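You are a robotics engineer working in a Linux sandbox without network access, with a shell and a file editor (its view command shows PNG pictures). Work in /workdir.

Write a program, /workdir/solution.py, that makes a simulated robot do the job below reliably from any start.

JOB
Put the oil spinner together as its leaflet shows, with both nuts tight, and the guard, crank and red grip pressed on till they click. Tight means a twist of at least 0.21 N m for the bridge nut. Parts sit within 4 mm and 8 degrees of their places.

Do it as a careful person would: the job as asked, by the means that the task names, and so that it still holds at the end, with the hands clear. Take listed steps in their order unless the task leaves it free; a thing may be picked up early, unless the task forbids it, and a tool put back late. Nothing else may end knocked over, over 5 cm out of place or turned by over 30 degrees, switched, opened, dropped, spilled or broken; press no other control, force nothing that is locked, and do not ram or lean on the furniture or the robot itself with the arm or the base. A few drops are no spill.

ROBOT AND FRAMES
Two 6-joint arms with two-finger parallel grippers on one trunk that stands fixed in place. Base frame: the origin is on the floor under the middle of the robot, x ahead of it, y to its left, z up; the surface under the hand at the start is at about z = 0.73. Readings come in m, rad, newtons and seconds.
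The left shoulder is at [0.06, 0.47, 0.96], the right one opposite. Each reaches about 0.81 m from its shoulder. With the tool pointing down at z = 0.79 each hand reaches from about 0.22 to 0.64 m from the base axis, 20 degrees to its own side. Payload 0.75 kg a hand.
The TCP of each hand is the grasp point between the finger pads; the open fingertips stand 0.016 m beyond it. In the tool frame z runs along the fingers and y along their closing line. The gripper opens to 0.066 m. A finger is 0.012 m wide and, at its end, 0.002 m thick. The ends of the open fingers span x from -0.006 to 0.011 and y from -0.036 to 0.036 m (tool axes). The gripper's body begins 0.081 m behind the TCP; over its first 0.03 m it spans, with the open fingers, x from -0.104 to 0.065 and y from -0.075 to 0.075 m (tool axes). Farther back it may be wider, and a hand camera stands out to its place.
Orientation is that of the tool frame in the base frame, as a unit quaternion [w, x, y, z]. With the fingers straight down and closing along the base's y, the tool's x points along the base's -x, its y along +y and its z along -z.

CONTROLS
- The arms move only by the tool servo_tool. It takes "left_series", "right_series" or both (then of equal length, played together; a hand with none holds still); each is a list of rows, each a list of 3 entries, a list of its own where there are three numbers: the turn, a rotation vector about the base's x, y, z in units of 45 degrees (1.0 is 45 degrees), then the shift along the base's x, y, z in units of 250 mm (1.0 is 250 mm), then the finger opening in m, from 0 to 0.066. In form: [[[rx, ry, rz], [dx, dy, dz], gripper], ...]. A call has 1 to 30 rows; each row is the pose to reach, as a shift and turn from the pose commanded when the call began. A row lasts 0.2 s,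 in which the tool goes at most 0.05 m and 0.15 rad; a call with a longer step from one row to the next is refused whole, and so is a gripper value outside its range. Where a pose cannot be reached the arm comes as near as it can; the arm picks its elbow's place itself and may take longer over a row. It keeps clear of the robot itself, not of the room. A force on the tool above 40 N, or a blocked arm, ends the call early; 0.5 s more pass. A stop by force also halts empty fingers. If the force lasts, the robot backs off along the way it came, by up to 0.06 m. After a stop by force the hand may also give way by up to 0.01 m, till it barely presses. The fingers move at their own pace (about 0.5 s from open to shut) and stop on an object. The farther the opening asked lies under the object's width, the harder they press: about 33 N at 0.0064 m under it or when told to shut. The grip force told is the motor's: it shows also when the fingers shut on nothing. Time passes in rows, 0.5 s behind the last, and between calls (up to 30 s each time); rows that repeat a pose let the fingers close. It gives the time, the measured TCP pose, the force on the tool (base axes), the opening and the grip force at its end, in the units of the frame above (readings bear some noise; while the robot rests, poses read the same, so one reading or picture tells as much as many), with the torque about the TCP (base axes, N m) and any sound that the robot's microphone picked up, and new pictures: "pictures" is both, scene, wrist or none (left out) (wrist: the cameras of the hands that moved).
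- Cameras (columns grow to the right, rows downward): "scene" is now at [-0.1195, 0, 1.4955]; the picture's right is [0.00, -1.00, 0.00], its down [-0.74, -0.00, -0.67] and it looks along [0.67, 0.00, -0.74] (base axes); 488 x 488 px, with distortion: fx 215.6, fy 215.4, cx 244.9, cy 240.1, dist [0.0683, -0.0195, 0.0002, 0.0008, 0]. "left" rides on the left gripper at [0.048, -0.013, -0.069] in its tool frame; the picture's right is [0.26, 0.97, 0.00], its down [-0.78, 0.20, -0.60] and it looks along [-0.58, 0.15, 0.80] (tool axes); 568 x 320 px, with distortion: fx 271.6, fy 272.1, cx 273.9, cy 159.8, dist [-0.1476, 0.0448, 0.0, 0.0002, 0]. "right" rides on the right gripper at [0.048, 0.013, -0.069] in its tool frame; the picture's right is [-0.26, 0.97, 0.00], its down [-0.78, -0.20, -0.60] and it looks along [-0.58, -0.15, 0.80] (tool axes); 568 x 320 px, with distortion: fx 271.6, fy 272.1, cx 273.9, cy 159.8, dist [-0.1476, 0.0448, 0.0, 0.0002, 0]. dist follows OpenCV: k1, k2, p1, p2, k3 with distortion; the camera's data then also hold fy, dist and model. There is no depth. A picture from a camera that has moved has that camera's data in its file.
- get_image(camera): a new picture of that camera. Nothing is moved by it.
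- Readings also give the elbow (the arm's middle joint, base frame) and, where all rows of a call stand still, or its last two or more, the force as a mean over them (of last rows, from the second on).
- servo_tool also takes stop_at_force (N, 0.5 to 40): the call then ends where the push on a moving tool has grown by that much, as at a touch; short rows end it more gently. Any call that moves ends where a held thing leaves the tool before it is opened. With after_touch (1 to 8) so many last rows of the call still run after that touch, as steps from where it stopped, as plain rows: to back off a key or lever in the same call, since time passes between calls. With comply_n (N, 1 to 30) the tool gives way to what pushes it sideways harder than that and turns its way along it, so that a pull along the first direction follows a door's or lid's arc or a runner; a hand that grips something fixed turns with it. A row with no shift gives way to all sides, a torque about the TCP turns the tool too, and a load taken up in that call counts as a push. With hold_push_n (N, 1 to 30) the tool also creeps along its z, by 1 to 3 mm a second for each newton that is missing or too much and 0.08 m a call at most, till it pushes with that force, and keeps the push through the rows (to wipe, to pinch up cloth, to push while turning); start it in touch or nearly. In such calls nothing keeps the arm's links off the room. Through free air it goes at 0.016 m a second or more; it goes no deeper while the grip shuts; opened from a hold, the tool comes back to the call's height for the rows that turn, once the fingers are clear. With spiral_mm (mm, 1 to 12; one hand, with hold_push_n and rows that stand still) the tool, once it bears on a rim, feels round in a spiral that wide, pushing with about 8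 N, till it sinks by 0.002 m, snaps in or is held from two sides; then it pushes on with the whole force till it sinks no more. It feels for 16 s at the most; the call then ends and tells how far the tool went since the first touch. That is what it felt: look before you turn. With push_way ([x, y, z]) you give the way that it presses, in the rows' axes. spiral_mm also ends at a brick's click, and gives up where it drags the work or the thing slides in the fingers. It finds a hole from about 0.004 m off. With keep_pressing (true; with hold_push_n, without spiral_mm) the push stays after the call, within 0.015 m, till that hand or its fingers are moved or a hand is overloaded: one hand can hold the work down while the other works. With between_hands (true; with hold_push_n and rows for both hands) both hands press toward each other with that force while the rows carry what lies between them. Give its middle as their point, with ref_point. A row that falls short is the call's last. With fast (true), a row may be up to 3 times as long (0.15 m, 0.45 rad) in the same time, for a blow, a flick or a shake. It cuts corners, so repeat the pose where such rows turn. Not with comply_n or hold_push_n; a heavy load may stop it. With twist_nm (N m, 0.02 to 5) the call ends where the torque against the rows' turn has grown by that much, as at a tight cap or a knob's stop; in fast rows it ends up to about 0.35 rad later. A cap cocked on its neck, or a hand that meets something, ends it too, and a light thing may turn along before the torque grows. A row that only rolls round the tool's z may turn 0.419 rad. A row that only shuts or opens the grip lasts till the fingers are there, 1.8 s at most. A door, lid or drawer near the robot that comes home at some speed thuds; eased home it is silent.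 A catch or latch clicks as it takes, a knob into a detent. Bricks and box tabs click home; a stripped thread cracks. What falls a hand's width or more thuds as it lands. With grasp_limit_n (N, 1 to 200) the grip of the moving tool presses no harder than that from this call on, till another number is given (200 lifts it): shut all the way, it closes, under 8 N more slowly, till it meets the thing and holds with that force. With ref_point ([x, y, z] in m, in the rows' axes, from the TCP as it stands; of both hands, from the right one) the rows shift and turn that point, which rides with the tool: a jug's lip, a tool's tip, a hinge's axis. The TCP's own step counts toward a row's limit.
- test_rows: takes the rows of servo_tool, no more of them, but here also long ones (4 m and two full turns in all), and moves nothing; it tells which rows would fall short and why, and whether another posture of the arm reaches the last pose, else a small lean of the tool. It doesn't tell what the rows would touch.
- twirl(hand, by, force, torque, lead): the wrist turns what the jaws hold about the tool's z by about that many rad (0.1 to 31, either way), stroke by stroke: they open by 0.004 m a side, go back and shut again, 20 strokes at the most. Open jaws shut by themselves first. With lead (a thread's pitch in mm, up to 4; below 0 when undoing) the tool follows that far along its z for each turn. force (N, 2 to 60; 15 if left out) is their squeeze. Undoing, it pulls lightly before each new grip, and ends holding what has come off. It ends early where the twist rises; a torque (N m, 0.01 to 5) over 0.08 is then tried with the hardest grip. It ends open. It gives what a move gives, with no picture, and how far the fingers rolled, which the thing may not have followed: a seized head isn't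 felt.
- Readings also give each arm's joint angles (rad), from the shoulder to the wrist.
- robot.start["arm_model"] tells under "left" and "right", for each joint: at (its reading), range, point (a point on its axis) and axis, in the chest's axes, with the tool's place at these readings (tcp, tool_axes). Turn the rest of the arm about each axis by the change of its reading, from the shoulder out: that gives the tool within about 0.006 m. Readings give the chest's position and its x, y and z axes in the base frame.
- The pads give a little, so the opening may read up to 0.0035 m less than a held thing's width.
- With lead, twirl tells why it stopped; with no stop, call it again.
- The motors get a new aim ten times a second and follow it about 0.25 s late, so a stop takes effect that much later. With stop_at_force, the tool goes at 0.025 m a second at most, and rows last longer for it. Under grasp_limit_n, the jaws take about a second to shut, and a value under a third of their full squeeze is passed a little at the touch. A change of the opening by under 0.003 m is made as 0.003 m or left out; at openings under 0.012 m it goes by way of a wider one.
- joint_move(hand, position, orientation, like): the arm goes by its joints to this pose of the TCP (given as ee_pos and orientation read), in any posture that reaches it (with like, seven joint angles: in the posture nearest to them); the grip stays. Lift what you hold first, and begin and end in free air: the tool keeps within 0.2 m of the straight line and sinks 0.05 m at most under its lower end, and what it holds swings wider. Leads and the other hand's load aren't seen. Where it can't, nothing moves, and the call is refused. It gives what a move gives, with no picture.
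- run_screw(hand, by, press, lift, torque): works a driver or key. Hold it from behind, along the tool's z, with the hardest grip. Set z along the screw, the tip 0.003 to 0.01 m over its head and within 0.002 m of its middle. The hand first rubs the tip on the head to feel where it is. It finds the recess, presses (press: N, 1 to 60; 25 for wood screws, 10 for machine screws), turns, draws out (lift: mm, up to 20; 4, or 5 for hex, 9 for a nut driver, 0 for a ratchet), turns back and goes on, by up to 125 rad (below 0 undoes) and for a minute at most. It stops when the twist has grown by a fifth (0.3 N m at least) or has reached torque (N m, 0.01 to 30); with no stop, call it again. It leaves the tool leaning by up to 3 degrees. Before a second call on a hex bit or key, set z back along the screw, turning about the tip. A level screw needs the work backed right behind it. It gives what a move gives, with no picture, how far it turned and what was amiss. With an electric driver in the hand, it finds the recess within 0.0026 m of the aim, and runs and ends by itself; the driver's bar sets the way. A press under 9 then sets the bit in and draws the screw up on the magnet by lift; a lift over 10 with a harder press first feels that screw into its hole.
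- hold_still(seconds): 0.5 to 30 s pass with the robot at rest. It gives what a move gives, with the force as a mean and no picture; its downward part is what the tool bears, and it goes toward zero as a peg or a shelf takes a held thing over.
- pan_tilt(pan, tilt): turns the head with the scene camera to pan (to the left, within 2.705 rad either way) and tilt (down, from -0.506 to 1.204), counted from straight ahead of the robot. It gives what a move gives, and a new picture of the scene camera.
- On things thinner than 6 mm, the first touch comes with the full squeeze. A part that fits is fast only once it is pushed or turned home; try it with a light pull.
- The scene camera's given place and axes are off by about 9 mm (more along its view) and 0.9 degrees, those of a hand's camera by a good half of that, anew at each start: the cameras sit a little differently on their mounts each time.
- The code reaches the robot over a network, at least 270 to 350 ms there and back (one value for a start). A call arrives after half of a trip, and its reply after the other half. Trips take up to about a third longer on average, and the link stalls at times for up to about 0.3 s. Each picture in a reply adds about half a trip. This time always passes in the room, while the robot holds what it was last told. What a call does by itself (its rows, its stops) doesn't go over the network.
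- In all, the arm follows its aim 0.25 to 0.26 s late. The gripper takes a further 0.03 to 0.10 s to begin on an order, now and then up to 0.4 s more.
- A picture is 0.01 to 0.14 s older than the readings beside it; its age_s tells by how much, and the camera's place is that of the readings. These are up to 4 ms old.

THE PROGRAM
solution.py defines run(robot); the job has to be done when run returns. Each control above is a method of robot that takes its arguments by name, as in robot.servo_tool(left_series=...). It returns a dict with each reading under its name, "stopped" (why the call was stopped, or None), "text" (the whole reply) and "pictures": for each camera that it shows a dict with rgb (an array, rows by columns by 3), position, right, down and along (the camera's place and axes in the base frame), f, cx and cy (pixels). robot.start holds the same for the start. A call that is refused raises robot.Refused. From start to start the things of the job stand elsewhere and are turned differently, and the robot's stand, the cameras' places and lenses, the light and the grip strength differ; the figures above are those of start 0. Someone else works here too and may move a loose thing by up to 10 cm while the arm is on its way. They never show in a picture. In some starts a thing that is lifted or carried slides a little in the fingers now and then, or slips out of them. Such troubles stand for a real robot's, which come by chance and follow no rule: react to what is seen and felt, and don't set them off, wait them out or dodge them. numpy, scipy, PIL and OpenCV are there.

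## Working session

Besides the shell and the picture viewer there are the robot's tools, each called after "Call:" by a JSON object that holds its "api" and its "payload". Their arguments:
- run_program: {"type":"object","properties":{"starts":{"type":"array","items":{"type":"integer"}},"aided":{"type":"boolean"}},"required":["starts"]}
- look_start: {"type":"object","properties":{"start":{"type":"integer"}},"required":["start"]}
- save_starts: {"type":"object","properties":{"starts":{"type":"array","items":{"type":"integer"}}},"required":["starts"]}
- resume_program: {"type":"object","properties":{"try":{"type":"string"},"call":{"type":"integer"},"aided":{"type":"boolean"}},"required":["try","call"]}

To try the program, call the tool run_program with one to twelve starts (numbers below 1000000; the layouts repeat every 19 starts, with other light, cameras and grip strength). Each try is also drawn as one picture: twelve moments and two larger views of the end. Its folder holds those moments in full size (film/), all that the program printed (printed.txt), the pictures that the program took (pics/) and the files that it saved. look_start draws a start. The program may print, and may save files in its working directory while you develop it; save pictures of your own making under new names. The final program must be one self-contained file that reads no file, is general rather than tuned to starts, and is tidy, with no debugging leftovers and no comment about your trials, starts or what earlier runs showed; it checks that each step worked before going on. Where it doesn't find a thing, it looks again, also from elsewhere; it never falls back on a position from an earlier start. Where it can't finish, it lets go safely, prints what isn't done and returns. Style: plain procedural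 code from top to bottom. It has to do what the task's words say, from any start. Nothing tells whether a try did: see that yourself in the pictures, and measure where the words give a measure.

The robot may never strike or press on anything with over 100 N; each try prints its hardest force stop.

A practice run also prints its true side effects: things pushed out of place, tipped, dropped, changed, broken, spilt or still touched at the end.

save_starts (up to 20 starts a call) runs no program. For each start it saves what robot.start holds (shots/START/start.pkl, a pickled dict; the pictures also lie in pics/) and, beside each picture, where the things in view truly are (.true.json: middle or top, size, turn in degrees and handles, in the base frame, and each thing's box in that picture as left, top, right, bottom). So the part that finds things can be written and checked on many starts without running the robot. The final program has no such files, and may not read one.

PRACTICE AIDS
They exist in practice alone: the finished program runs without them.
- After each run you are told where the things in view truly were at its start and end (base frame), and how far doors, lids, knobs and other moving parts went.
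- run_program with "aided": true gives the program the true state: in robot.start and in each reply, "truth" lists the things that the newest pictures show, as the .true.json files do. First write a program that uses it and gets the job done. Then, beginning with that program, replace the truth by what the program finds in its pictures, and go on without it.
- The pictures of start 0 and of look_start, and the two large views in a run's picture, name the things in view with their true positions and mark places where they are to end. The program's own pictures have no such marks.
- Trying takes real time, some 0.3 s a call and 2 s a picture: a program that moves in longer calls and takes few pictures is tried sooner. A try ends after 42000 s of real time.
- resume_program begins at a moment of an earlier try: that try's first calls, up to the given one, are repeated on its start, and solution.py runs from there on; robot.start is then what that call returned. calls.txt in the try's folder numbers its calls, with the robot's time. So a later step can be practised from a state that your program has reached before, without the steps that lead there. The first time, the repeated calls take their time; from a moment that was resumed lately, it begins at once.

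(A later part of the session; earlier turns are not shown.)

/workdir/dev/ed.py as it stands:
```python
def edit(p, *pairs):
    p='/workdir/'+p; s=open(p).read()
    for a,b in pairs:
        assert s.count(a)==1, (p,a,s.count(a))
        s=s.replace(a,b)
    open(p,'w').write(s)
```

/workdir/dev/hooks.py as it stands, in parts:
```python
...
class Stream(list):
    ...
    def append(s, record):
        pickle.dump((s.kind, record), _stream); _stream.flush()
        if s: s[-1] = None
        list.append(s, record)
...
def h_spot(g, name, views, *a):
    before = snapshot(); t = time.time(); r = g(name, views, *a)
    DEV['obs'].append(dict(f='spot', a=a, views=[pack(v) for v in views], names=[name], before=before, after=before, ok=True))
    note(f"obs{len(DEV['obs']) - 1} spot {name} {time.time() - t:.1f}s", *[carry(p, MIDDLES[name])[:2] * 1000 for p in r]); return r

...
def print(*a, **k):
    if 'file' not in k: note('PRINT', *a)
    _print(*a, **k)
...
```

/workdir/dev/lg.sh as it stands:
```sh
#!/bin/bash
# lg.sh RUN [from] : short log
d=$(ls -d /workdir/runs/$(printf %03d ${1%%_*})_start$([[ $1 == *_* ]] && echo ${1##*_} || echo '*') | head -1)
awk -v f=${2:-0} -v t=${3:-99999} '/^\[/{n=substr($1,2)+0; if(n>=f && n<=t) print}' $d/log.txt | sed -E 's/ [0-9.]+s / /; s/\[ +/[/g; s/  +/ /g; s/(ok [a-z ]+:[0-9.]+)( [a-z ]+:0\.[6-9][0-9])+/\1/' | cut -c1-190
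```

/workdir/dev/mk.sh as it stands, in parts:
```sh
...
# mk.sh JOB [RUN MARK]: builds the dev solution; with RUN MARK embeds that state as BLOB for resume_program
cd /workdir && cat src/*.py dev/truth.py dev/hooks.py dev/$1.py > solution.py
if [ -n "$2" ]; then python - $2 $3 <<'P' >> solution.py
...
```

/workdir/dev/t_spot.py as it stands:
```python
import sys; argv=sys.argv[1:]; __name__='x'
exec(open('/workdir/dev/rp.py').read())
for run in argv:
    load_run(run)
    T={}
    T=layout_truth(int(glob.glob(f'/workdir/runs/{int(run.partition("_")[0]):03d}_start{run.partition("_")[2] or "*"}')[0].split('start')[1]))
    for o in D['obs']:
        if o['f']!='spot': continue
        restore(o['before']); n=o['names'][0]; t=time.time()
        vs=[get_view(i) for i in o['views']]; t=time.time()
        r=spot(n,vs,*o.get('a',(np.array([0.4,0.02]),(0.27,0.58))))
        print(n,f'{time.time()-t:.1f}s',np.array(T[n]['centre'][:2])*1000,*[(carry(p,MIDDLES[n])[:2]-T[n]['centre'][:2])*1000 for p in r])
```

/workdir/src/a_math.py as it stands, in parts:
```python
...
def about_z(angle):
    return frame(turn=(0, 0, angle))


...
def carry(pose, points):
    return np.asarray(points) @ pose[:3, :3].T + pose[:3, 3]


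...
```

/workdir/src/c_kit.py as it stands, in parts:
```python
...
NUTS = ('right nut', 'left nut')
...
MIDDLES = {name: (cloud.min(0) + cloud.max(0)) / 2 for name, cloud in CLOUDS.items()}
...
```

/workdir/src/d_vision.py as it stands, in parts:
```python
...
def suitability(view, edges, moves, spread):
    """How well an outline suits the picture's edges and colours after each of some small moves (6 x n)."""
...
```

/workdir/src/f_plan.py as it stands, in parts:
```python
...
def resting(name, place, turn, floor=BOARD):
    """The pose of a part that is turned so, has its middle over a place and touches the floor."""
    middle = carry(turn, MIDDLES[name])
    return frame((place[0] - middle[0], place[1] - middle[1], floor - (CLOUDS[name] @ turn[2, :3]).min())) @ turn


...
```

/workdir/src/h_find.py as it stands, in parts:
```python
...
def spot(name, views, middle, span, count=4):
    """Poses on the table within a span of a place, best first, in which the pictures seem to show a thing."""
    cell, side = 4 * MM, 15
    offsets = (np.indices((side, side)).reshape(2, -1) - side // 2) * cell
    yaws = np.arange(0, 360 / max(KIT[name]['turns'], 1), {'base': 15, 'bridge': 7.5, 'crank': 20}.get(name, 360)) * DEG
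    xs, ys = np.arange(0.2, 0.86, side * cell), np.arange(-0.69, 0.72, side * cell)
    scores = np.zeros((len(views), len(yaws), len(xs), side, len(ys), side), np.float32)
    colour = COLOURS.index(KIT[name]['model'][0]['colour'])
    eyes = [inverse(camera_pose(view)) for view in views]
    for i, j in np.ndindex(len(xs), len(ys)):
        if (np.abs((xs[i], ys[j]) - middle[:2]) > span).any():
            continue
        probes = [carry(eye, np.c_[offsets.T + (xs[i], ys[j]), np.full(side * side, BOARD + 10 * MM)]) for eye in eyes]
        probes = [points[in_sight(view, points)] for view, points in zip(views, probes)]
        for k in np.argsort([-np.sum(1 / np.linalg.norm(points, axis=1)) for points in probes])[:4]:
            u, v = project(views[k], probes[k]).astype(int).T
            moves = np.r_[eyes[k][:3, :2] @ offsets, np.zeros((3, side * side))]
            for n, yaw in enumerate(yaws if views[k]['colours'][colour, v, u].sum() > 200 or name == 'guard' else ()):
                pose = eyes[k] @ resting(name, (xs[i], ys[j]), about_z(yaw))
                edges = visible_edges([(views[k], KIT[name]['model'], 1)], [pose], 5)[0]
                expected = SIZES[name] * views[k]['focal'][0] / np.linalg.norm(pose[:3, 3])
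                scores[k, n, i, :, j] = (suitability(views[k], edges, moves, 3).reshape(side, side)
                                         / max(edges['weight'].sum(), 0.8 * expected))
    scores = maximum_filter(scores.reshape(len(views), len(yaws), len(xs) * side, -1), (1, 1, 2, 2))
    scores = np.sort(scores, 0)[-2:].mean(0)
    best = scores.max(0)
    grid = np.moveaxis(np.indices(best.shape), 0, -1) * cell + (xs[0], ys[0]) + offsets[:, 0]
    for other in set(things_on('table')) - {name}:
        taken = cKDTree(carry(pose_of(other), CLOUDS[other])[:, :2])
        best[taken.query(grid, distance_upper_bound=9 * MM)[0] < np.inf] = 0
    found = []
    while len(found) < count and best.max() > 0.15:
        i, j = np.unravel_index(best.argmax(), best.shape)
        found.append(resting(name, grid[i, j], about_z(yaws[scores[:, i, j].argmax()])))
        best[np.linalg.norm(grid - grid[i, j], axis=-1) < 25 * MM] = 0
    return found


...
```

Call:
{"api": "run_program", "payload": {"starts": [3,4,5,7,8,12,13,18], "aided": true}}

```text
start 3: the program ran to its end; ended at 518 s after 195 calls; force stops 0; side effects: none; picture: runs/027_start3/film.png
truly, at the start (base frame, m): drip cup middle [0.35, 0.468, 0.751], turned 87.0 degrees; oil pan middle [0.273, 0.348, 0.752], turned 180.0 degrees; thrust bush middle [0.282, 0.556, 0.742], turned -14.0 degrees; spin basket middle [0.276, -0.104, 0.797], turned -100.0 degrees; spinner lid middle [0.443, -0.095, 0.75], turned -90.0 degrees; bridge bar middle [0.238, 0.12, 0.744], turned -90.0 degrees; top bearing middle [0.508, 0.523, 0.748], turned -69.0 degrees; splash guard middle [0.451, 0.336, 0.771], turned -90.0 degrees; bridge nut middle [0.275, -0.227, 0.745], turned 2.0 degrees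; bridge nut middle [0.277, -0.316, 0.743], turned -5.0 degrees; crank middle [0.385, -0.259, 0.752], turned 142.0 degrees; crank grip middle [0.497, -0.293, 0.749], turned -139.0 degrees; spinner base middle [0.409, 0.12, 0.827], turned -90.0 degrees; beige work board middle [0.358, 0.12, 0.738], turned -90.0 degrees; spinner leaflet middle [0.65, 0.132, 0.863], turned -90.0 degrees
truly, at the end (base frame, m): drip cup middle [0.35, 0.468, 0.751], turned 87.0 degrees; oil pan middle [0.273, 0.348, 0.752], turned 180.0 degrees; thrust bush middle [0.282, 0.556, 0.742], turned -14.0 degrees; spin basket middle [0.276, -0.104, 0.797], turned -100.0 degrees; spinner lid middle [0.443, -0.095, 0.75], turned -90.0 degrees; bridge bar middle [0.238, 0.12, 0.744], turned -90.0 degrees; top bearing middle [0.508, 0.523, 0.748], turned -69.0 degrees; splash guard middle [0.451, 0.336, 0.771], turned -90.0 degrees; bridge nut middle [0.275, -0.227, 0.745], turned 2.0 degrees; bridge nut middle [0.277, -0.316, 0.743], turned -5.0 degrees; crank middle [0.385, -0.259, 0.752], turned 142.0 degrees; crank grip middle [0.347, -0.033, 0.754], turned 79.0 degrees; beige work board middle [0.358, 0.12, 0.738], turned -90.0 degrees; spinner base middle [0.409, 0.12, 0.827], turned -90.0 degrees; spinner leaflet middle [0.65, 0.132, 0.863], turned -90.0 degrees; spacer sleeve middle [0.533, -0.475, 0.797], turned -90.0 degrees

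start 4: the program ran to its end; ended at 467 s after 157 calls; force stops 0; side effects: none; picture: runs/027_start4/film.png
truly, at the start (base frame, m): drip cup middle [0.566, 0.304, 0.751], turned 61.0 degrees; oil pan middle [0.323, 0.198, 0.752], turned 180.0 degrees; thrust bush middle [0.286, 0.362, 0.745], turned 84.0 degrees; spin basket middle [0.318, -0.235, 0.797], turned -90.0 degrees; spinner lid middle [0.479, -0.276, 0.75], turned 178.0 degrees; bridge bar middle [0.288, -0.03, 0.744], turned -90.0 degrees; top bearing middle [0.385, 0.316, 0.748], turned 63.0 degrees; splash guard middle [0.493, 0.195, 0.771], turned -90.0 degrees; bridge nut middle [0.314, -0.326, 0.745], turned 39.0 degrees; bridge nut middle [0.285, -0.467, 0.742], turned 42.0 degrees; crank middle [0.411, -0.404, 0.752], turned 26.0 degrees; crank grip middle [0.528, -0.52, 0.741], turned 57.0 degrees; spinner base middle [0.458, -0.03, 0.827], turned -90.0 degrees; beige work board middle [0.408, -0.03, 0.738], turned -90.0 degrees
truly, at the end (base frame, m): drip cup middle [0.566, 0.304, 0.751], turned 61.0 degrees; oil pan middle [0.323, 0.198, 0.752], turned 180.0 degrees; thrust bush middle [0.286, 0.362, 0.745], turned 84.0 degrees; spin basket middle [0.318, -0.235, 0.797], turned -90.0 degrees; spinner lid middle [0.479, -0.276, 0.75], turned 178.0 degrees; bridge bar middle [0.288, -0.03, 0.744], turned -90.0 degrees; top bearing middle [0.385, 0.316, 0.748], turned 63.0 degrees; splash guard middle [0.493, 0.195, 0.771], turned -90.0 degrees; bridge nut middle [0.314, -0.326, 0.745], turned 39.0 degrees; bridge nut middle [0.285, -0.467, 0.742], turned 42.0 degrees; crank middle [0.411, -0.404, 0.752], turned 26.0 degrees; crank grip middle [0.528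, -0.52, 0.741], turned 57.0 degrees; bag spout middle [0.528, -0.555, 0.763], turned -90.0 degrees; spacer sleeve middle [0.583, -0.625, 0.797], turned -90.0 degrees; ring arm middle [0.503, -0.753, 0.738], turned 0.0 degrees; spill dish middle [0.688, -0.585, 0.743], turned -90.0 degrees
grip: no hand has room to take the grip; looking again
grip: no hand has room to take the grip; looking again
grip: no hand has room to take the grip; looking again
grip: no hand has room to take the grip; looking again
grip: no hand has room to take the grip; looking again
grip: no hand has room to take the grip; looking again
grip: no hand has room to take the grip; looking again
  File "solution.py", line 1962, in job
    install('grip', False)
    ~~~~~~~^^^^^^^^^^^^^^^
  File "solution.py", line 1930, in f
    r = g(*a, **k)
  File "solution.py", line 1751, in install
    raise RuntimeError(mishap or f'the {name} does not go home')
RuntimeError: the grip does not go home

start 5: the program ran to its end; ended at 331 s after 121 calls; force stops 0; side effects: none; picture: runs/027_start5/film.png
truly, at the start (base frame, m): drip cup middle [0.53, 0.394, 0.75], turned 54.0 degrees; oil pan middle [0.273, 0.198, 0.752], turned 180.0 degrees; thrust bush middle [0.296, 0.407, 0.742], turned -139.0 degrees; spin basket middle [0.268, -0.235, 0.797], turned -90.0 degrees; spinner lid middle [0.443, -0.245, 0.75], turned -90.0 degrees; bridge bar middle [0.238, -0.03, 0.744], turned -90.0 degrees; top bearing middle [0.297, 0.322, 0.748], turned 39.0 degrees; splash guard middle [0.443, 0.195, 0.771], turned -90.0 degrees; bridge nut middle [0.28, -0.412, 0.745], turned 2.0 degrees; bridge nut middle [0.288, -0.467, 0.742], turned -29.0 degrees; crank middle [0.364,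 -0.384, 0.752], turned -123.0 degrees; crank grip middle [0.349, -0.453, 0.749], turned -114.0 degrees; spinner base middle [0.409, -0.03, 0.827], turned -90.0 degrees; beige work board middle [0.358, -0.03, 0.738], turned -90.0 degrees; spinner leaflet middle [0.658, -0.076, 0.863], turned -85.0 degrees
truly, at the end (base frame, m): drip cup middle [0.53, 0.394, 0.75], turned 54.0 degrees; oil pan middle [0.273, 0.198, 0.752], turned 180.0 degrees; thrust bush middle [0.296, 0.407, 0.742], turned -139.0 degrees; spin basket middle [0.268, -0.235, 0.797], turned -90.0 degrees; spinner lid middle [0.443, -0.245, 0.75], turned -90.0 degrees; bridge bar middle [0.238, -0.03, 0.744], turned -90.0 degrees; top bearing middle [0.297, 0.322, 0.748], turned 39.0 degrees; splash guard middle [0.443, 0.195, 0.771], turned -90.0 degrees; bridge nut middle [0.28, -0.412, 0.745], turned 2.0 degrees; bridge nut middle [0.288, -0.467, 0.742], turned -29.0 degrees; crank middle [0.364, -0.384, 0.752], turned -123.0 degrees; crank grip middle [0.349, -0.453, 0.749], turned -114.0 degrees; bag spout middle [0.478, -0.555, 0.763], turned -90.0 degrees; spacer sleeve middle [0.533, -0.625, 0.797], turned -90.0 degrees; ring arm middle [0.453, -0.752, 0.738], turned 0.0 degrees; spill dish middle [0.638, -0.585, 0.743], turned -90.0 degrees
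^^^^^^^^^^^^^^^^^^^^^^^^^^^^
  File "solution.py", line 1108, in travel
    expect(route, f'the {hand} hand has no free way')
    ~~~~~~^^^^^^^^^^^^^^^^^^^^^^^^^^^^^^^^^^^^^^^^^^^
  File "solution.py", line 88, in expect
    raise RuntimeError(complaint)
RuntimeError: the right hand has no free way

start 7: the program ran to its end; ended at 60 s after 27 calls; force stops 0; side effects: none; picture: runs/027_start7/film.png
truly, at the start (base frame, m): drip cup middle [0.57, 0.49, 0.751], turned 97.0 degrees; oil pan middle [0.423, 0.348, 0.752], turned 180.0 degrees; thrust bush middle [0.519, 0.504, 0.745], turned -142.0 degrees; spin basket middle [0.418, -0.085, 0.797], turned -90.0 degrees; spinner lid middle [0.603, -0.082, 0.75], turned 87.0 degrees; bridge bar middle [0.378, 0.091, 0.744], turned -91.0 degrees; top bearing middle [0.37, 0.492, 0.748], turned 110.0 degrees; splash guard middle [0.593, 0.345, 0.771], turned -90.0 degrees; bridge nut middle [0.423, -0.202, 0.745], turned 93.0 degrees; bridge nut middle [0.411, -0.318, 0.742], turned 74.0 degrees; crank middle [0.502, -0.263, 0.752], turned 140.0 degrees; crank grip middle [0.634, -0.274, 0.749], turned -90.0 degrees; beige work board middle [0.508, 0.12, 0.738], turned -90.0 degrees; spinner base middle [0.559, 0.12, 0.827], turned -90.0 degrees
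truly, at the end (base frame, m): drip cup middle [0.57, 0.49, 0.751], turned 97.0 degrees; oil pan middle [0.423, 0.348, 0.752], turned 180.0 degrees; thrust bush middle [0.519, 0.504, 0.745], turned -142.0 degrees; spin basket middle [0.418, -0.085, 0.797], turned -90.0 degrees; spinner lid middle [0.603, -0.082, 0.75], turned 87.0 degrees; bridge bar middle [0.378, 0.091, 0.744], turned -91.0 degrees; top bearing middle [0.37, 0.492, 0.748], turned 110.0 degrees; splash guard middle [0.593, 0.345, 0.771], turned -90.0 degrees; bridge nut middle [0.423, -0.202, 0.745], turned 93.0 degrees; bridge nut middle [0.411, -0.318, 0.742], turned 74.0 degrees; crank middle [0.502, -0.263, 0.752], turned 140.0 degrees; crank grip middle [0.634, -0.274, 0.749], turned -90.0 degrees; beige work board middle [0.508, 0.12, 0.738], turned -90.0 degrees; spinner base middle [0.559, 0.12, 0.827], turned -90.0 degrees
^^^^^^^^^^^^^^^^^^^^^^^^^^^^
  File "solution.py", line 1108, in travel
    expect(route, f'the {hand} hand has no free way')
    ~~~~~~^^^^^^^^^^^^^^^^^^^^^^^^^^^^^^^^^^^^^^^^^^^
  File "solution.py", line 88, in expect
    raise RuntimeError(complaint)
RuntimeError: the right hand has no free way

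start 8: the program ran to its end; ended at 135 s after 59 calls; force stops 0; side effects: none; picture: runs/027_start8/film.png
truly, at the start (base frame, m): drip cup middle [0.367, 0.411, 0.751], turned -46.0 degrees; oil pan middle [0.423, 0.248, 0.752], turned 180.0 degrees; thrust bush middle [0.656, 0.448, 0.745], turned 140.0 degrees; spin basket middle [0.418, -0.185, 0.797], turned -90.0 degrees; spinner lid middle [0.597, -0.231, 0.75], turned -2.0 degrees; bridge bar middle [0.388, 0.02, 0.744], turned -90.0 degrees; top bearing middle [0.549, 0.371, 0.748], turned -54.0 degrees; splash guard middle [0.593, 0.245, 0.771], turned -90.0 degrees; bridge nut middle [0.51, -0.34, 0.745], turned -48.0 degrees; bridge nut middle [0.574, -0.383, 0.745], turned -129.0 degrees; crank middle [0.44, -0.327, 0.752], turned 179.0 degrees; crank grip middle [0.751, -0.392, 0.741], turned -10.0 degrees; beige work board middle [0.508, 0.02, 0.738], turned -90.0 degrees; spinner base middle [0.559, 0.02, 0.827], turned -90.0 degrees
truly, at the end (base frame, m): drip cup middle [0.367, 0.411, 0.751], turned -46.0 degrees; oil pan middle [0.423, 0.248, 0.752], turned 180.0 degrees; spin basket middle [0.418, -0.185, 0.797], turned -90.0 degrees; spinner lid middle [0.597, -0.231, 0.75], turned -2.0 degrees; bridge bar middle [0.388, 0.02, 0.744], turned -90.0 degrees; top bearing middle [0.549, 0.371, 0.748], turned -54.0 degrees; splash guard middle [0.593, 0.245, 0.771], turned -90.0 degrees; bridge nut middle [0.51, -0.34, 0.745], turned -48.0 degrees; bridge nut middle [0.574, -0.383, 0.745], turned -129.0 degrees; crank middle [0.44, -0.327, 0.752], turned 179.0 degrees; crank grip middle [0.751, -0.392, 0.741], turned -10.0 degrees
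^^^^^^^^^^^^^^^^^^^^^^^^^^^^
  File "solution.py", line 1108, in travel
    expect(route, f'the {hand} hand has no free way')
    ~~~~~~^^^^^^^^^^^^^^^^^^^^^^^^^^^^^^^^^^^^^^^^^^^
  File "solution.py", line 88, in expect
    raise RuntimeError(complaint)
RuntimeError: the right hand has no free way

start 12: the program ran to its end; ended at 173 s after 71 calls; force stops 0; side effects: none; picture: runs/027_start12/film.png
truly, at the start (base frame, m): drip cup middle [0.614, 0.414, 0.751], turned 95.0 degrees; oil pan middle [0.423, 0.248, 0.752], turned -180.0 degrees; thrust bush middle [0.614, 0.36, 0.745], turned 167.0 degrees; spin basket middle [0.418, -0.185, 0.797], turned -90.0 degrees; spinner lid middle [0.593, -0.195, 0.75], turned -90.0 degrees; bridge bar middle [0.358, 0.01, 0.744], turned -94.0 degrees; top bearing middle [0.426, 0.462, 0.743], turned -10.0 degrees; splash guard middle [0.593, 0.245, 0.771], turned -90.0 degrees; bridge nut middle [0.473, -0.287, 0.745], turned 100.0 degrees; bridge nut middle [0.478, -0.404, 0.745], turned 6.0 degrees; crank middle [0.501, -0.34, 0.752], turned -90.0 degrees; crank grip middle [0.639, -0.403, 0.749], turned -72.0 degrees; beige work board middle [0.508, 0.02, 0.738], turned -90.0 degrees; spinner base middle [0.559, 0.02, 0.827], turned -90.0 degrees
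truly, at the end (base frame, m): drip cup middle [0.614, 0.414, 0.751], turned 95.0 degrees; oil pan middle [0.423, 0.248, 0.752], turned -180.0 degrees; thrust bush middle [0.614, 0.36, 0.745], turned 167.0 degrees; spin basket middle [0.418, -0.185, 0.797], turned -90.0 degrees; spinner lid middle [0.593, -0.195, 0.75], turned -90.0 degrees; bridge bar middle [0.358, 0.01, 0.744], turned -94.0 degrees; top bearing middle [0.426, 0.462, 0.743], turned -10.0 degrees; splash guard middle [0.593, 0.245, 0.771], turned -90.0 degrees; bridge nut middle [0.473, -0.287, 0.745], turned 100.0 degrees; bridge nut middle [0.478, -0.404, 0.745], turned 6.0 degrees; crank middle [0.501, -0.34, 0.752], turned -90.0 degrees; crank grip middle [0.639, -0.403, 0.749], turned -72.0 degrees; spacer sleeve middle [0.683, -0.575, 0.797], turned -90.0 degrees; bag spout middle [0.628, -0.505, 0.763], turned -90.0 degrees; ring arm middle [0.603, -0.702, 0.738], turned 0.0 degrees; filling stand base middle [0.738, -0.7, 0.819], turned -90.0 degrees
^^^^^^^^^^^^^^^^^^^^^^^^^^^^
  File "solution.py", line 1108, in travel
    expect(route, f'the {hand} hand has no free way')
    ~~~~~~^^^^^^^^^^^^^^^^^^^^^^^^^^^^^^^^^^^^^^^^^^^
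  File "solution.py", line 88, in expect
    raise RuntimeError(complaint)
RuntimeError: the right hand has no free way

start 13: the program ran to its end; ended at 145 s after 63 calls; force stops 0; side effects: none; picture: runs/027_start13/film.png
truly, at the start (base frame, m): drip cup middle [0.517, 0.367, 0.751], turned 151.0 degrees; oil pan middle [0.423, 0.248, 0.752], turned 180.0 degrees; thrust bush middle [0.583, 0.412, 0.745], turned -110.0 degrees; spin basket middle [0.44, -0.172, 0.797], turned 21.0 degrees; spinner lid middle [0.593, -0.195, 0.75], turned -90.0 degrees; bridge bar middle [0.388, 0.02, 0.744], turned -90.0 degrees; top bearing middle [0.44, 0.499, 0.74], turned 119.0 degrees; splash guard middle [0.593, 0.245, 0.771], turned -90.0 degrees; bridge nut middle [0.406, -0.35, 0.745], turned -177.0 degrees; bridge nut middle [0.575, -0.4, 0.745], turned 101.0 degrees; crank middle [0.505, -0.345, 0.752], turned -46.0 degrees; crank grip middle [0.636, -0.338, 0.749], turned 131.0 degrees; beige work board middle [0.508, 0.02, 0.738], turned -90.0 degrees; spinner base middle [0.559, 0.02, 0.827], turned -90.0 degrees
truly, at the end (base frame, m): drip cup middle [0.517, 0.367, 0.751], turned 151.0 degrees; oil pan middle [0.423, 0.248, 0.752], turned 180.0 degrees; thrust bush middle [0.583, 0.412, 0.745], turned -110.0 degrees; spin basket middle [0.44, -0.172, 0.797], turned 21.0 degrees; spinner lid middle [0.593, -0.195, 0.75], turned -90.0 degrees; bridge bar middle [0.388, 0.02, 0.744], turned -90.0 degrees; top bearing middle [0.44, 0.499, 0.74], turned 119.0 degrees; splash guard middle [0.593, 0.245, 0.771], turned -90.0 degrees; bridge nut middle [0.406, -0.35, 0.745], turned -177.0 degrees; bridge nut middle [0.575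, -0.4, 0.745], turned 101.0 degrees; crank middle [0.505, -0.345, 0.752], turned -46.0 degrees; crank grip middle [0.636, -0.338, 0.749], turned 131.0 degrees
^^^^^^^^^^^^^^^^^^^^^^^^^^^^
  File "solution.py", line 1108, in travel
    expect(route, f'the {hand} hand has no free way')
    ~~~~~~^^^^^^^^^^^^^^^^^^^^^^^^^^^^^^^^^^^^^^^^^^^
  File "solution.py", line 88, in expect
    raise RuntimeError(complaint)
RuntimeError: the right hand has no free way

start 18: the program ran to its end; ended at 123 s after 55 calls; force stops 0; side effects: none; picture: runs/027_start18/film.png
truly, at the start (base frame, m): drip cup middle [0.459, 0.407, 0.749], turned -13.0 degrees; oil pan middle [0.423, 0.198, 0.752], turned 180.0 degrees; thrust bush middle [0.574, 0.3, 0.745], turned -33.0 degrees; spin basket middle [0.418, -0.235, 0.797], turned -90.0 degrees; spinner lid middle [0.576, -0.267, 0.75], turned 166.0 degrees; bridge bar middle [0.388, -0.03, 0.744], turned -90.0 degrees; top bearing middle [0.599, 0.445, 0.74], turned 26.0 degrees; splash guard middle [0.593, 0.195, 0.771], turned -90.0 degrees; bridge nut middle [0.428, -0.327, 0.745], turned 158.0 degrees; bridge nut middle [0.512, -0.466, 0.743], turned 65.0 degrees; crank middle [0.54, -0.385, 0.752], turned -95.0 degrees; crank grip middle [0.656, -0.411, 0.749], turned 142.0 degrees; beige work board middle [0.508, -0.03, 0.738], turned -90.0 degrees; spinner base middle [0.558, -0.03, 0.827], turned -90.0 degrees
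truly, at the end (base frame, m): drip cup middle [0.459, 0.407, 0.749], turned -13.0 degrees; oil pan middle [0.423, 0.198, 0.752], turned 180.0 degrees; thrust bush middle [0.574, 0.3, 0.745], turned -33.0 degrees; spin basket middle [0.418, -0.235, 0.797], turned -90.0 degrees; spinner lid middle [0.576, -0.267, 0.75], turned 166.0 degrees; bridge bar middle [0.388, -0.03, 0.744], turned -90.0 degrees; top bearing middle [0.599, 0.445, 0.74], turned 26.0 degrees; splash guard middle [0.593, 0.195, 0.771], turned -90.0 degrees; bridge nut middle [0.428, -0.327, 0.745], turned 158.0 degrees; bridge nut middle [0.512, -0.466, 0.743], turned 65.0 degrees; crank middle [0.54, -0.385, 0.752], turned -95.0 degrees; crank grip middle [0.656, -0.411, 0.749], turned 142.0 degrees; bag spout middle [0.628, -0.555, 0.763], turned -90.0 degrees; spacer sleeve middle [0.683, -0.625, 0.797], turned -90.0 degrees; ring arm middle [0.603, -0.753, 0.738], turned 0.0 degrees; filling stand base middle [0.738, -0.75, 0.819], turned -90.0 degrees
^^^^^^^^^^^^^^^^^^^^^^^^^^^^
  File "solution.py", line 1108, in travel
    expect(route, f'the {hand} hand has no free way')
    ~~~~~~^^^^^^^^^^^^^^^^^^^^^^^^^^^^^^^^^^^^^^^^^^^
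  File "solution.py", line 88, in expect
    raise RuntimeError(complaint)
RuntimeError: the right hand has no free way
```

```bash
cd /workdir; for s in 3 4 5 7 8 12 13 18; do echo -n "$s: "; tail -1 runs/027_start$s/log.txt; grep -o "in [a-z_]*$" runs/027_start$s/log.txt | tr '\n' ' ' | sed 's/in //g'; echo; done; dev/lg.sh 27_7 | cut -c1-150
```

```text
3: [195] real 441s from 07:42:02 cpu 76s mem 481

4: [157] real 368s from 07:41:51 cpu 97s mem 477
job f install dev_run job f install 
5: [121] real 255s from 07:42:02 cpu 57s mem 484
travel expect dev_run job wake_up search find look_at travel expect 
7: [27] real 45s from 07:42:02 cpu 6s mem 199
travel expect dev_run job wake_up calibrate look_at travel expect 
8: [59] real 100s from 07:41:51 cpu 14s mem 326
travel expect dev_run job wake_up search find look_at travel expect 
12: [71] real 128s from 07:41:51 cpu 23s mem 477
travel expect dev_run job wake_up search find look_at travel expect 
13: [63] real 102s from 07:42:01 cpu 14s mem 353
travel expect dev_run job wake_up search find look_at travel expect 
18: [55] real 94s from 07:41:51 cpu 14s mem 326
travel expect dev_run job wake_up search find look_at travel expect 
[3] obs0 spot base [576. 122.] [600. 130.] [552. 130.] [624. 122.]
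[15] obs1 l ok base:0.85 x2=3 base@table [566.7 131.1 828.8] tilt 0.0 yaw 1.6 | err [7.7 11.1 1.8] T0 Y0
[15] obs2 l ok base:0.88 x2=1 base@table [565.2 130.2 828.8] tilt 0.0 yaw 0.8 | err [6.2 10.2 1.8] T0 Y0
[15] obs3 l ok base:0.85 x2=0 base@table [564.8 130.9 828.8] tilt 0.0 yaw 0.9 | err [5.8 10.9 1.8] T0 Y0
[15] obs4 l ok base:0.86 x2=1 base@table [563.1 131.5 828.8] tilt 0.0 yaw 1.2 | err [4.1 11.5 1.8] T0 Y0
[15] obs5 l ok base:0.87 x2=0 base@table [563. 130.9 828.8] tilt 0.0 yaw 1.1 | err [4. 10.9 1.8] T0 Y0
[15] obs6 l ok base:0.89 x2=1 base@table [563.1 131.1 828.8] tilt 0.0 yaw 1.1 | err [4.1 11.1 1.8] T0 Y0
[27] PRINT ^^^^^^^^^^^^^^^^^^^^^^^^^^^^
[27] Traceback (most recent call last):
[27] real from 07:42:02 cpu 6s mem 199
```

```bash
cd /workdir && for s in 5 12; do dev/lg.sh 27_$s | grep "spot\|recog" | sed 's/@table.*| err//' | cut -c1-130; done;  dev/lg.sh 27_3 | grep -v "obs[0-9]* [lr]* ok\|spot [a-z]" | sed 's/@table.*| err//' | cut -c1-150
```

```text
[3] obs0 spot base [416. -18.] [440. -10.] [464. -18.] [488. -10.]
[43] obs13 spot lid [440. -246.] [452. -294.] [460. -230.] [624. -146.]
[47] obs14 recognise 0.86 lid [-2.8 -0.3 0. ] T0 Y0
[47] obs17 spot basket [264. -238.] [260. 198.] [436. 198.] [284. -258.]
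[51] obs18 recognise 0.72 basket [-3.3 -1.2 0. ] T0 Y0
[55] obs19 recognise 0.39 basket [-2.8 437.6 0. ] T0 Y0
[59] obs20 recognise 0.40 basket [168.6 441.8 0. ] T0 Y0
[65] obs21 recognise 0.73 basket [-1.8 -2.5 0. ] T0 Y0
[65] obs24 spot bridge [236. -30.] [236. -58.] [236. -2.] [236. 26.]
[69] obs25 recognise 0.90 bridge [-1.9 -2.2 0. ] T0 Y0
[69] obs28 spot guard [440. 194.] [280. 186.] [640. -246.] [464. 182.]
[75] obs29 recognise 0.69 guard [-2.1 -0.7 0. ] T0 Y0
[79] obs30 recognise 0.34 guard [-165. -11.7 0. ] T0 Y0
[85] obs31 recognise 0.22 guard [189.1 -431.8 0. ] T0 Y0
[89] obs32 recognise 0.68 guard [1. -2. 0.] T0 Y0
[89] obs35 spot pan [260. 186.] [572. 58.] [592. -118.] [416. 202.]
[93] obs36 recognise 0.79 pan [-1.6 0.1 0. ] T0 Y-90
[93] obs39 spot cup [528. 394.] [296. 322.] [280. -414.] [284. -470.]
[97] obs40 recognise 0.90 cup [-1.5 -0.7 -0.3] T29 Y144
[97] obs43 spot bearing [296. 322.] [276. -410.] [284. -466.] [552. 414.]
[101] obs44 recognise 0.83 bearing [-1.8 0.1 0.4] T0 Y129
[101] obs47 spot bush [296. 410.] [280. -410.] [604. 102.] [612. 18.]
[105] obs48 recognise 0.89 bush [-1.3 0.2 -0.1] T28 Y-49
[105] obs51 spot crank [364. -386.] [280. -434.] [228. -294.] [184. 206.]
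[109] obs52 recognise 0.74 crank [-2.5 -2. 0. ] T0 Y-33
[109] obs55 spot grip [344. -450.] [600. 2.] [292. -466.] [368. -462.]
[113] obs56 recognise 0.87 grip [-2.6 -0.8 0.3] T85 Y-24
[113] obs59 spot right nut [280. -414.] [288. -470.] [592. -118.] [312. -190.]
[117] obs60 recognise 0.78 right nut [-2.5 -1.4 0.5] T0 Y92
[117] obs63 spot left nut [288. -470.] [592. -118.] [312. -190.] [620. 90.]
[121] obs64 recognise 0.62 left nut [-2.7 -1.5 -0.4] T41 Y61
[3] obs0 spot base [600. 38.] [624. 46.] [652. 38.] [576. 30.]
[43] obs13 spot lid [596. -194.] [592. 250.] [616. -178.] [772. -166.]
[47] obs14 recognise 0.84 lid [4.6 2.1 0. ] T0 Y0
[47] obs17 spot basket [424. -182.] [728. -138.] [440. 254.] [412. 242.]
[51] obs18 recognise 0.72 basket [4.5 1.5 0. ] T0 Y0
[51] obs21 spot bridge [364. 14.] [360. -14.] [372. 38.] [364. 62.]
[57] obs22 recognise 0.91 bridge [4.3 2.2 0. ] T0 Y-4
[57] obs25 spot guard [596. 246.] [436. 238.] [820. -518.] [776. -178.]
[61] obs26 recognise 0.72 guard [4.1 2.3 0. ] T0 Y0
[65] obs27 recognise 0.30 guard [-164.7 -9.1 0. ] T0 Y0
[71] obs28 recognise 0.22 guard [228.4 -787.9 0. ] T0 Y0
[47] obs14 recognise 0.89 lid [2.8 -0.2 0. ] T0 Y0
[51] obs18 recognise 0.67 basket [3.1 -0.8 0. ] T0 Y-10
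[57] obs19 recognise 0.44 basket [-7.1 446.8 0. ] T0 Y-10
[61] obs20 recognise 0.42 basket [173. 443.8 0. ] T0 Y-10
[65] obs21 recognise 0.33 basket [329.1 179.6 0. ] T0 Y-10
[69] obs25 recognise 0.91 bridge [3.3 0.9 0. ] T0 Y0
[73] obs29 recognise 0.63 guard [3.5 -0.2 0. ] T0 Y0
[77] obs30 recognise 0.32 guard [-173.2 -2. 0. ] T0 Y0
[81] obs31 recognise 0.65 guard [1.2 1.7 0. ] T0 Y0
[85] obs32 recognise 0.59 guard [6.3 -1.8 0. ] T0 Y0
[89] obs36 recognise 0.73 pan [2.2 0.6 0. ] T0 Y-90
[93] obs40 recognise 0.87 cup [2.2 -0.1 0.5] T0 Y177
[97] obs44 recognise 0.80 bearing [1.7 -0.3 0.4] T0 Y21
[101] obs48 recognise 0.84 bush [2.2 -0.5 0.9] T31 Y76
[105] obs52 recognise 0.81 crank [2.2 -0.2 -0. ] T0 Y-128
[109] obs56 recognise 0.85 grip [3.7 0.4 -1.5] T85 Y-49
[113] obs60 recognise 0.80 right nut [2.6 -0.2 0.5] T0 Y92
[117] obs64 recognise 0.70 left nut [2.9 -1.9 -0.1] T43 Y85
[121] obs65 recognise 0.46 left nut [242. 751.4 2.6] T0 Y92
[125] obs66 recognise 0.44 left nut [57.7 87.1 1.4] T0 Y92
[129] obs67 recognise 0.56 left nut [-71.3 63.1 0.6] T0 Y92
[129] FOUND base [2.6 0.4 1.8] T0 Y0
[129] FOUND lid [2.7 0.1 -0. ] T0 Y0
[129] FOUND basket [3.4 -0.3 -0.1] T0 Y-10
[129] FOUND bridge [3.3 1.1 0. ] T0 Y0
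[129] FOUND guard [1.9 0.6 0.1] T0 Y0
[129] FOUND pan [2.2 0.7 0.1] T0 Y-90
[129] FOUND cup [2.3 -0.3 0.4] T0 Y177
[129] FOUND bearing [1.6 -0.3 0.3] T0 Y21
[129] FOUND bush [2.2 -0.7 0.4] T31 Y76
[129] FOUND crank [2.3 -0.1 -0. ] T0 Y-128
[129] FOUND grip [3.2 0.5 -1.6] T85 Y-49
[129] FOUND right nut [2.5 -0.2 0.5] T0 Y92
[129] FOUND left nut [2.7 -1.3 -1. ] T43 Y85
[129] mark0 >> install grip
[129] PLAN grip right spot | strain 0.0 az 14 slant 6 at [484.0 -295.3 746.1] | strain 0.1 az 120 slant 5 at [358.2 -44.2 748.0] 2.5s
[129] mark1 >> take grip
[145] mark2 >> put_down grip
[152] mark3 >> let_go grip
[157] PLAN grip left spot | strain 1.2 az 148 slant 30 at [359.9 -44.1 747.3] | strain 1.0 az -80 slant 55 at [350.0 -30.0 738.0] 4.8s
[157] mark4 >> take grip
[182] mark5 >> put_down grip
[190] mark6 >> let_go grip
[195] mark7 end
[195] real from 07:42:02 cpu 76s mem 481
```

```bash
cd /workdir && python - <<'P'
import sys; sys.path.insert(0,'dev')
from ed import edit
edit('src/h_find.py',
("scores = np.zeros((len(views), len(yaws), len(xs), side, len(ys), side), np.float32)","scores = np.zeros((min(len(views), 4), len(yaws), len(xs), side, len(ys), side), np.float32)"),
("""        for k in np.argsort([-np.sum(1 / np.linalg.norm(points, axis=1)) for points in probes])[:4]:
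""","""        for rank, k in enumerate(np.argsort([-np.sum(1 / np.linalg.norm(points, axis=1)) for points in probes])[:4]):
"""),
("""                scores[k, n, i, :, j] = (suitability(views[k], edges, moves, 3).reshape(side, side)
                                         /""","""                scores[rank, n, i, :, j] = (suitability(views[k], edges, moves, 3).reshape(side, side)
                                            /"""),
("scores.reshape(len(views), len(yaws)","scores.reshape(len(scores), len(yaws)"),
("found.append(resting(name, grid[i, j], about_z(yaws[scores[:, i, j].argmax()])))","found.append((best[i, j], resting(name, grid[i, j], about_z(yaws[scores[:, i, j].argmax()]))))"),
('"""Poses on the table within','"""Scores and poses on the table within'),
)
edit('dev/hooks.py',("*[carry(p, MIDDLES[name])[:2] * 1000 for p in r]","*[f'{s:.2f}{carry(p, MIDDLES[name])[:2] * 1000}' for s, p in r]"))
edit('dev/t_spot.py',("np.array(T[n]['centre'][:2])*1000,*[(carry(p,MIDDLES[n])[:2]-T[n]['centre'][:2])*1000 for p in r])",
 "*[f\"{s:.2f}{'*' * int(min(np.linalg.norm(carry(p,MIDDLES[n])[:2]-T[m]['centre'][:2]) for m in (NUTS if n in NUTS else [n]))<.015)}\" for s,p in r[:3]],end=' | ')\n    print()"),("f'{time.time()-t:.1f}s',",""))
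P
OMP_NUM_THREADS=1 python dev/t_spot.py 27_3 27_5 27_4 19 | cut -c1-420; OMP_NUM_THREADS=1 python dev/rp.py 27_5 4 3 330 64 r64 18 29
```

```text
base 0.64* 0.47 0.46 | lid 0.82* 0.36 0.30 | basket 0.60* 0.53 0.47 | bridge 0.78* 0.58 0.53 | guard 0.58* 0.40 0.34 | pan 0.62 0.42 0.40 | cup 0.81* 0.43 0.41 | bearing 0.82* 0.50 0.48 | bush 0.68 0.65* 0.59 | crank 0.72* 0.52 0.52 | grip 0.70 0.61* 0.33 | right nut 0.71* 0.65* 0.46 | left nut 0.64* 0.45 0.45 | 
base 0.63* 0.51 0.48 | lid 0.88* 0.29 0.29 | basket 0.60* 0.48 0.47 | bridge 0.87* 0.61 0.61 | guard 0.57* 0.40 0.34 | pan 0.64 0.44 0.44 | cup 0.68* 0.50 0.44 | bearing 0.90* 0.52 0.44 | bush 0.77* 0.63 0.61 | crank 0.68* 0.64 0.55 | grip 0.71* 0.39 0.36 | right nut 0.68* 0.63* 0.39 | left nut 0.63* 0.39 0.39 | 
base 0.59 0.48 0.46 | lid 0.88* 0.37 0.28 | basket 0.60* 0.50 0.48 | bridge 0.84* 0.58 0.55 | guard 0.57* 0.38 0.34 | pan 0.60 0.44 0.42 | cup 0.91* 0.48 0.40 | bearing 0.90* 0.50 0.48 | bush 0.69* 0.62 0.55 | crank 0.84* 0.52 0.50 | grip 0.81* 0.41 0.37* | right nut 0.80* 0.57* 0.46 | left nut 0.58* 0.45 0.43 | grip 0.65* 0.19 | grip 0.67* 0.19 | grip 0.67* 0.20 | grip 0.66* 0.18 | grip 0.67* 0.15 | grip 0.67* 0.16 
pan 0.58 0.35 0.35* | 
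```

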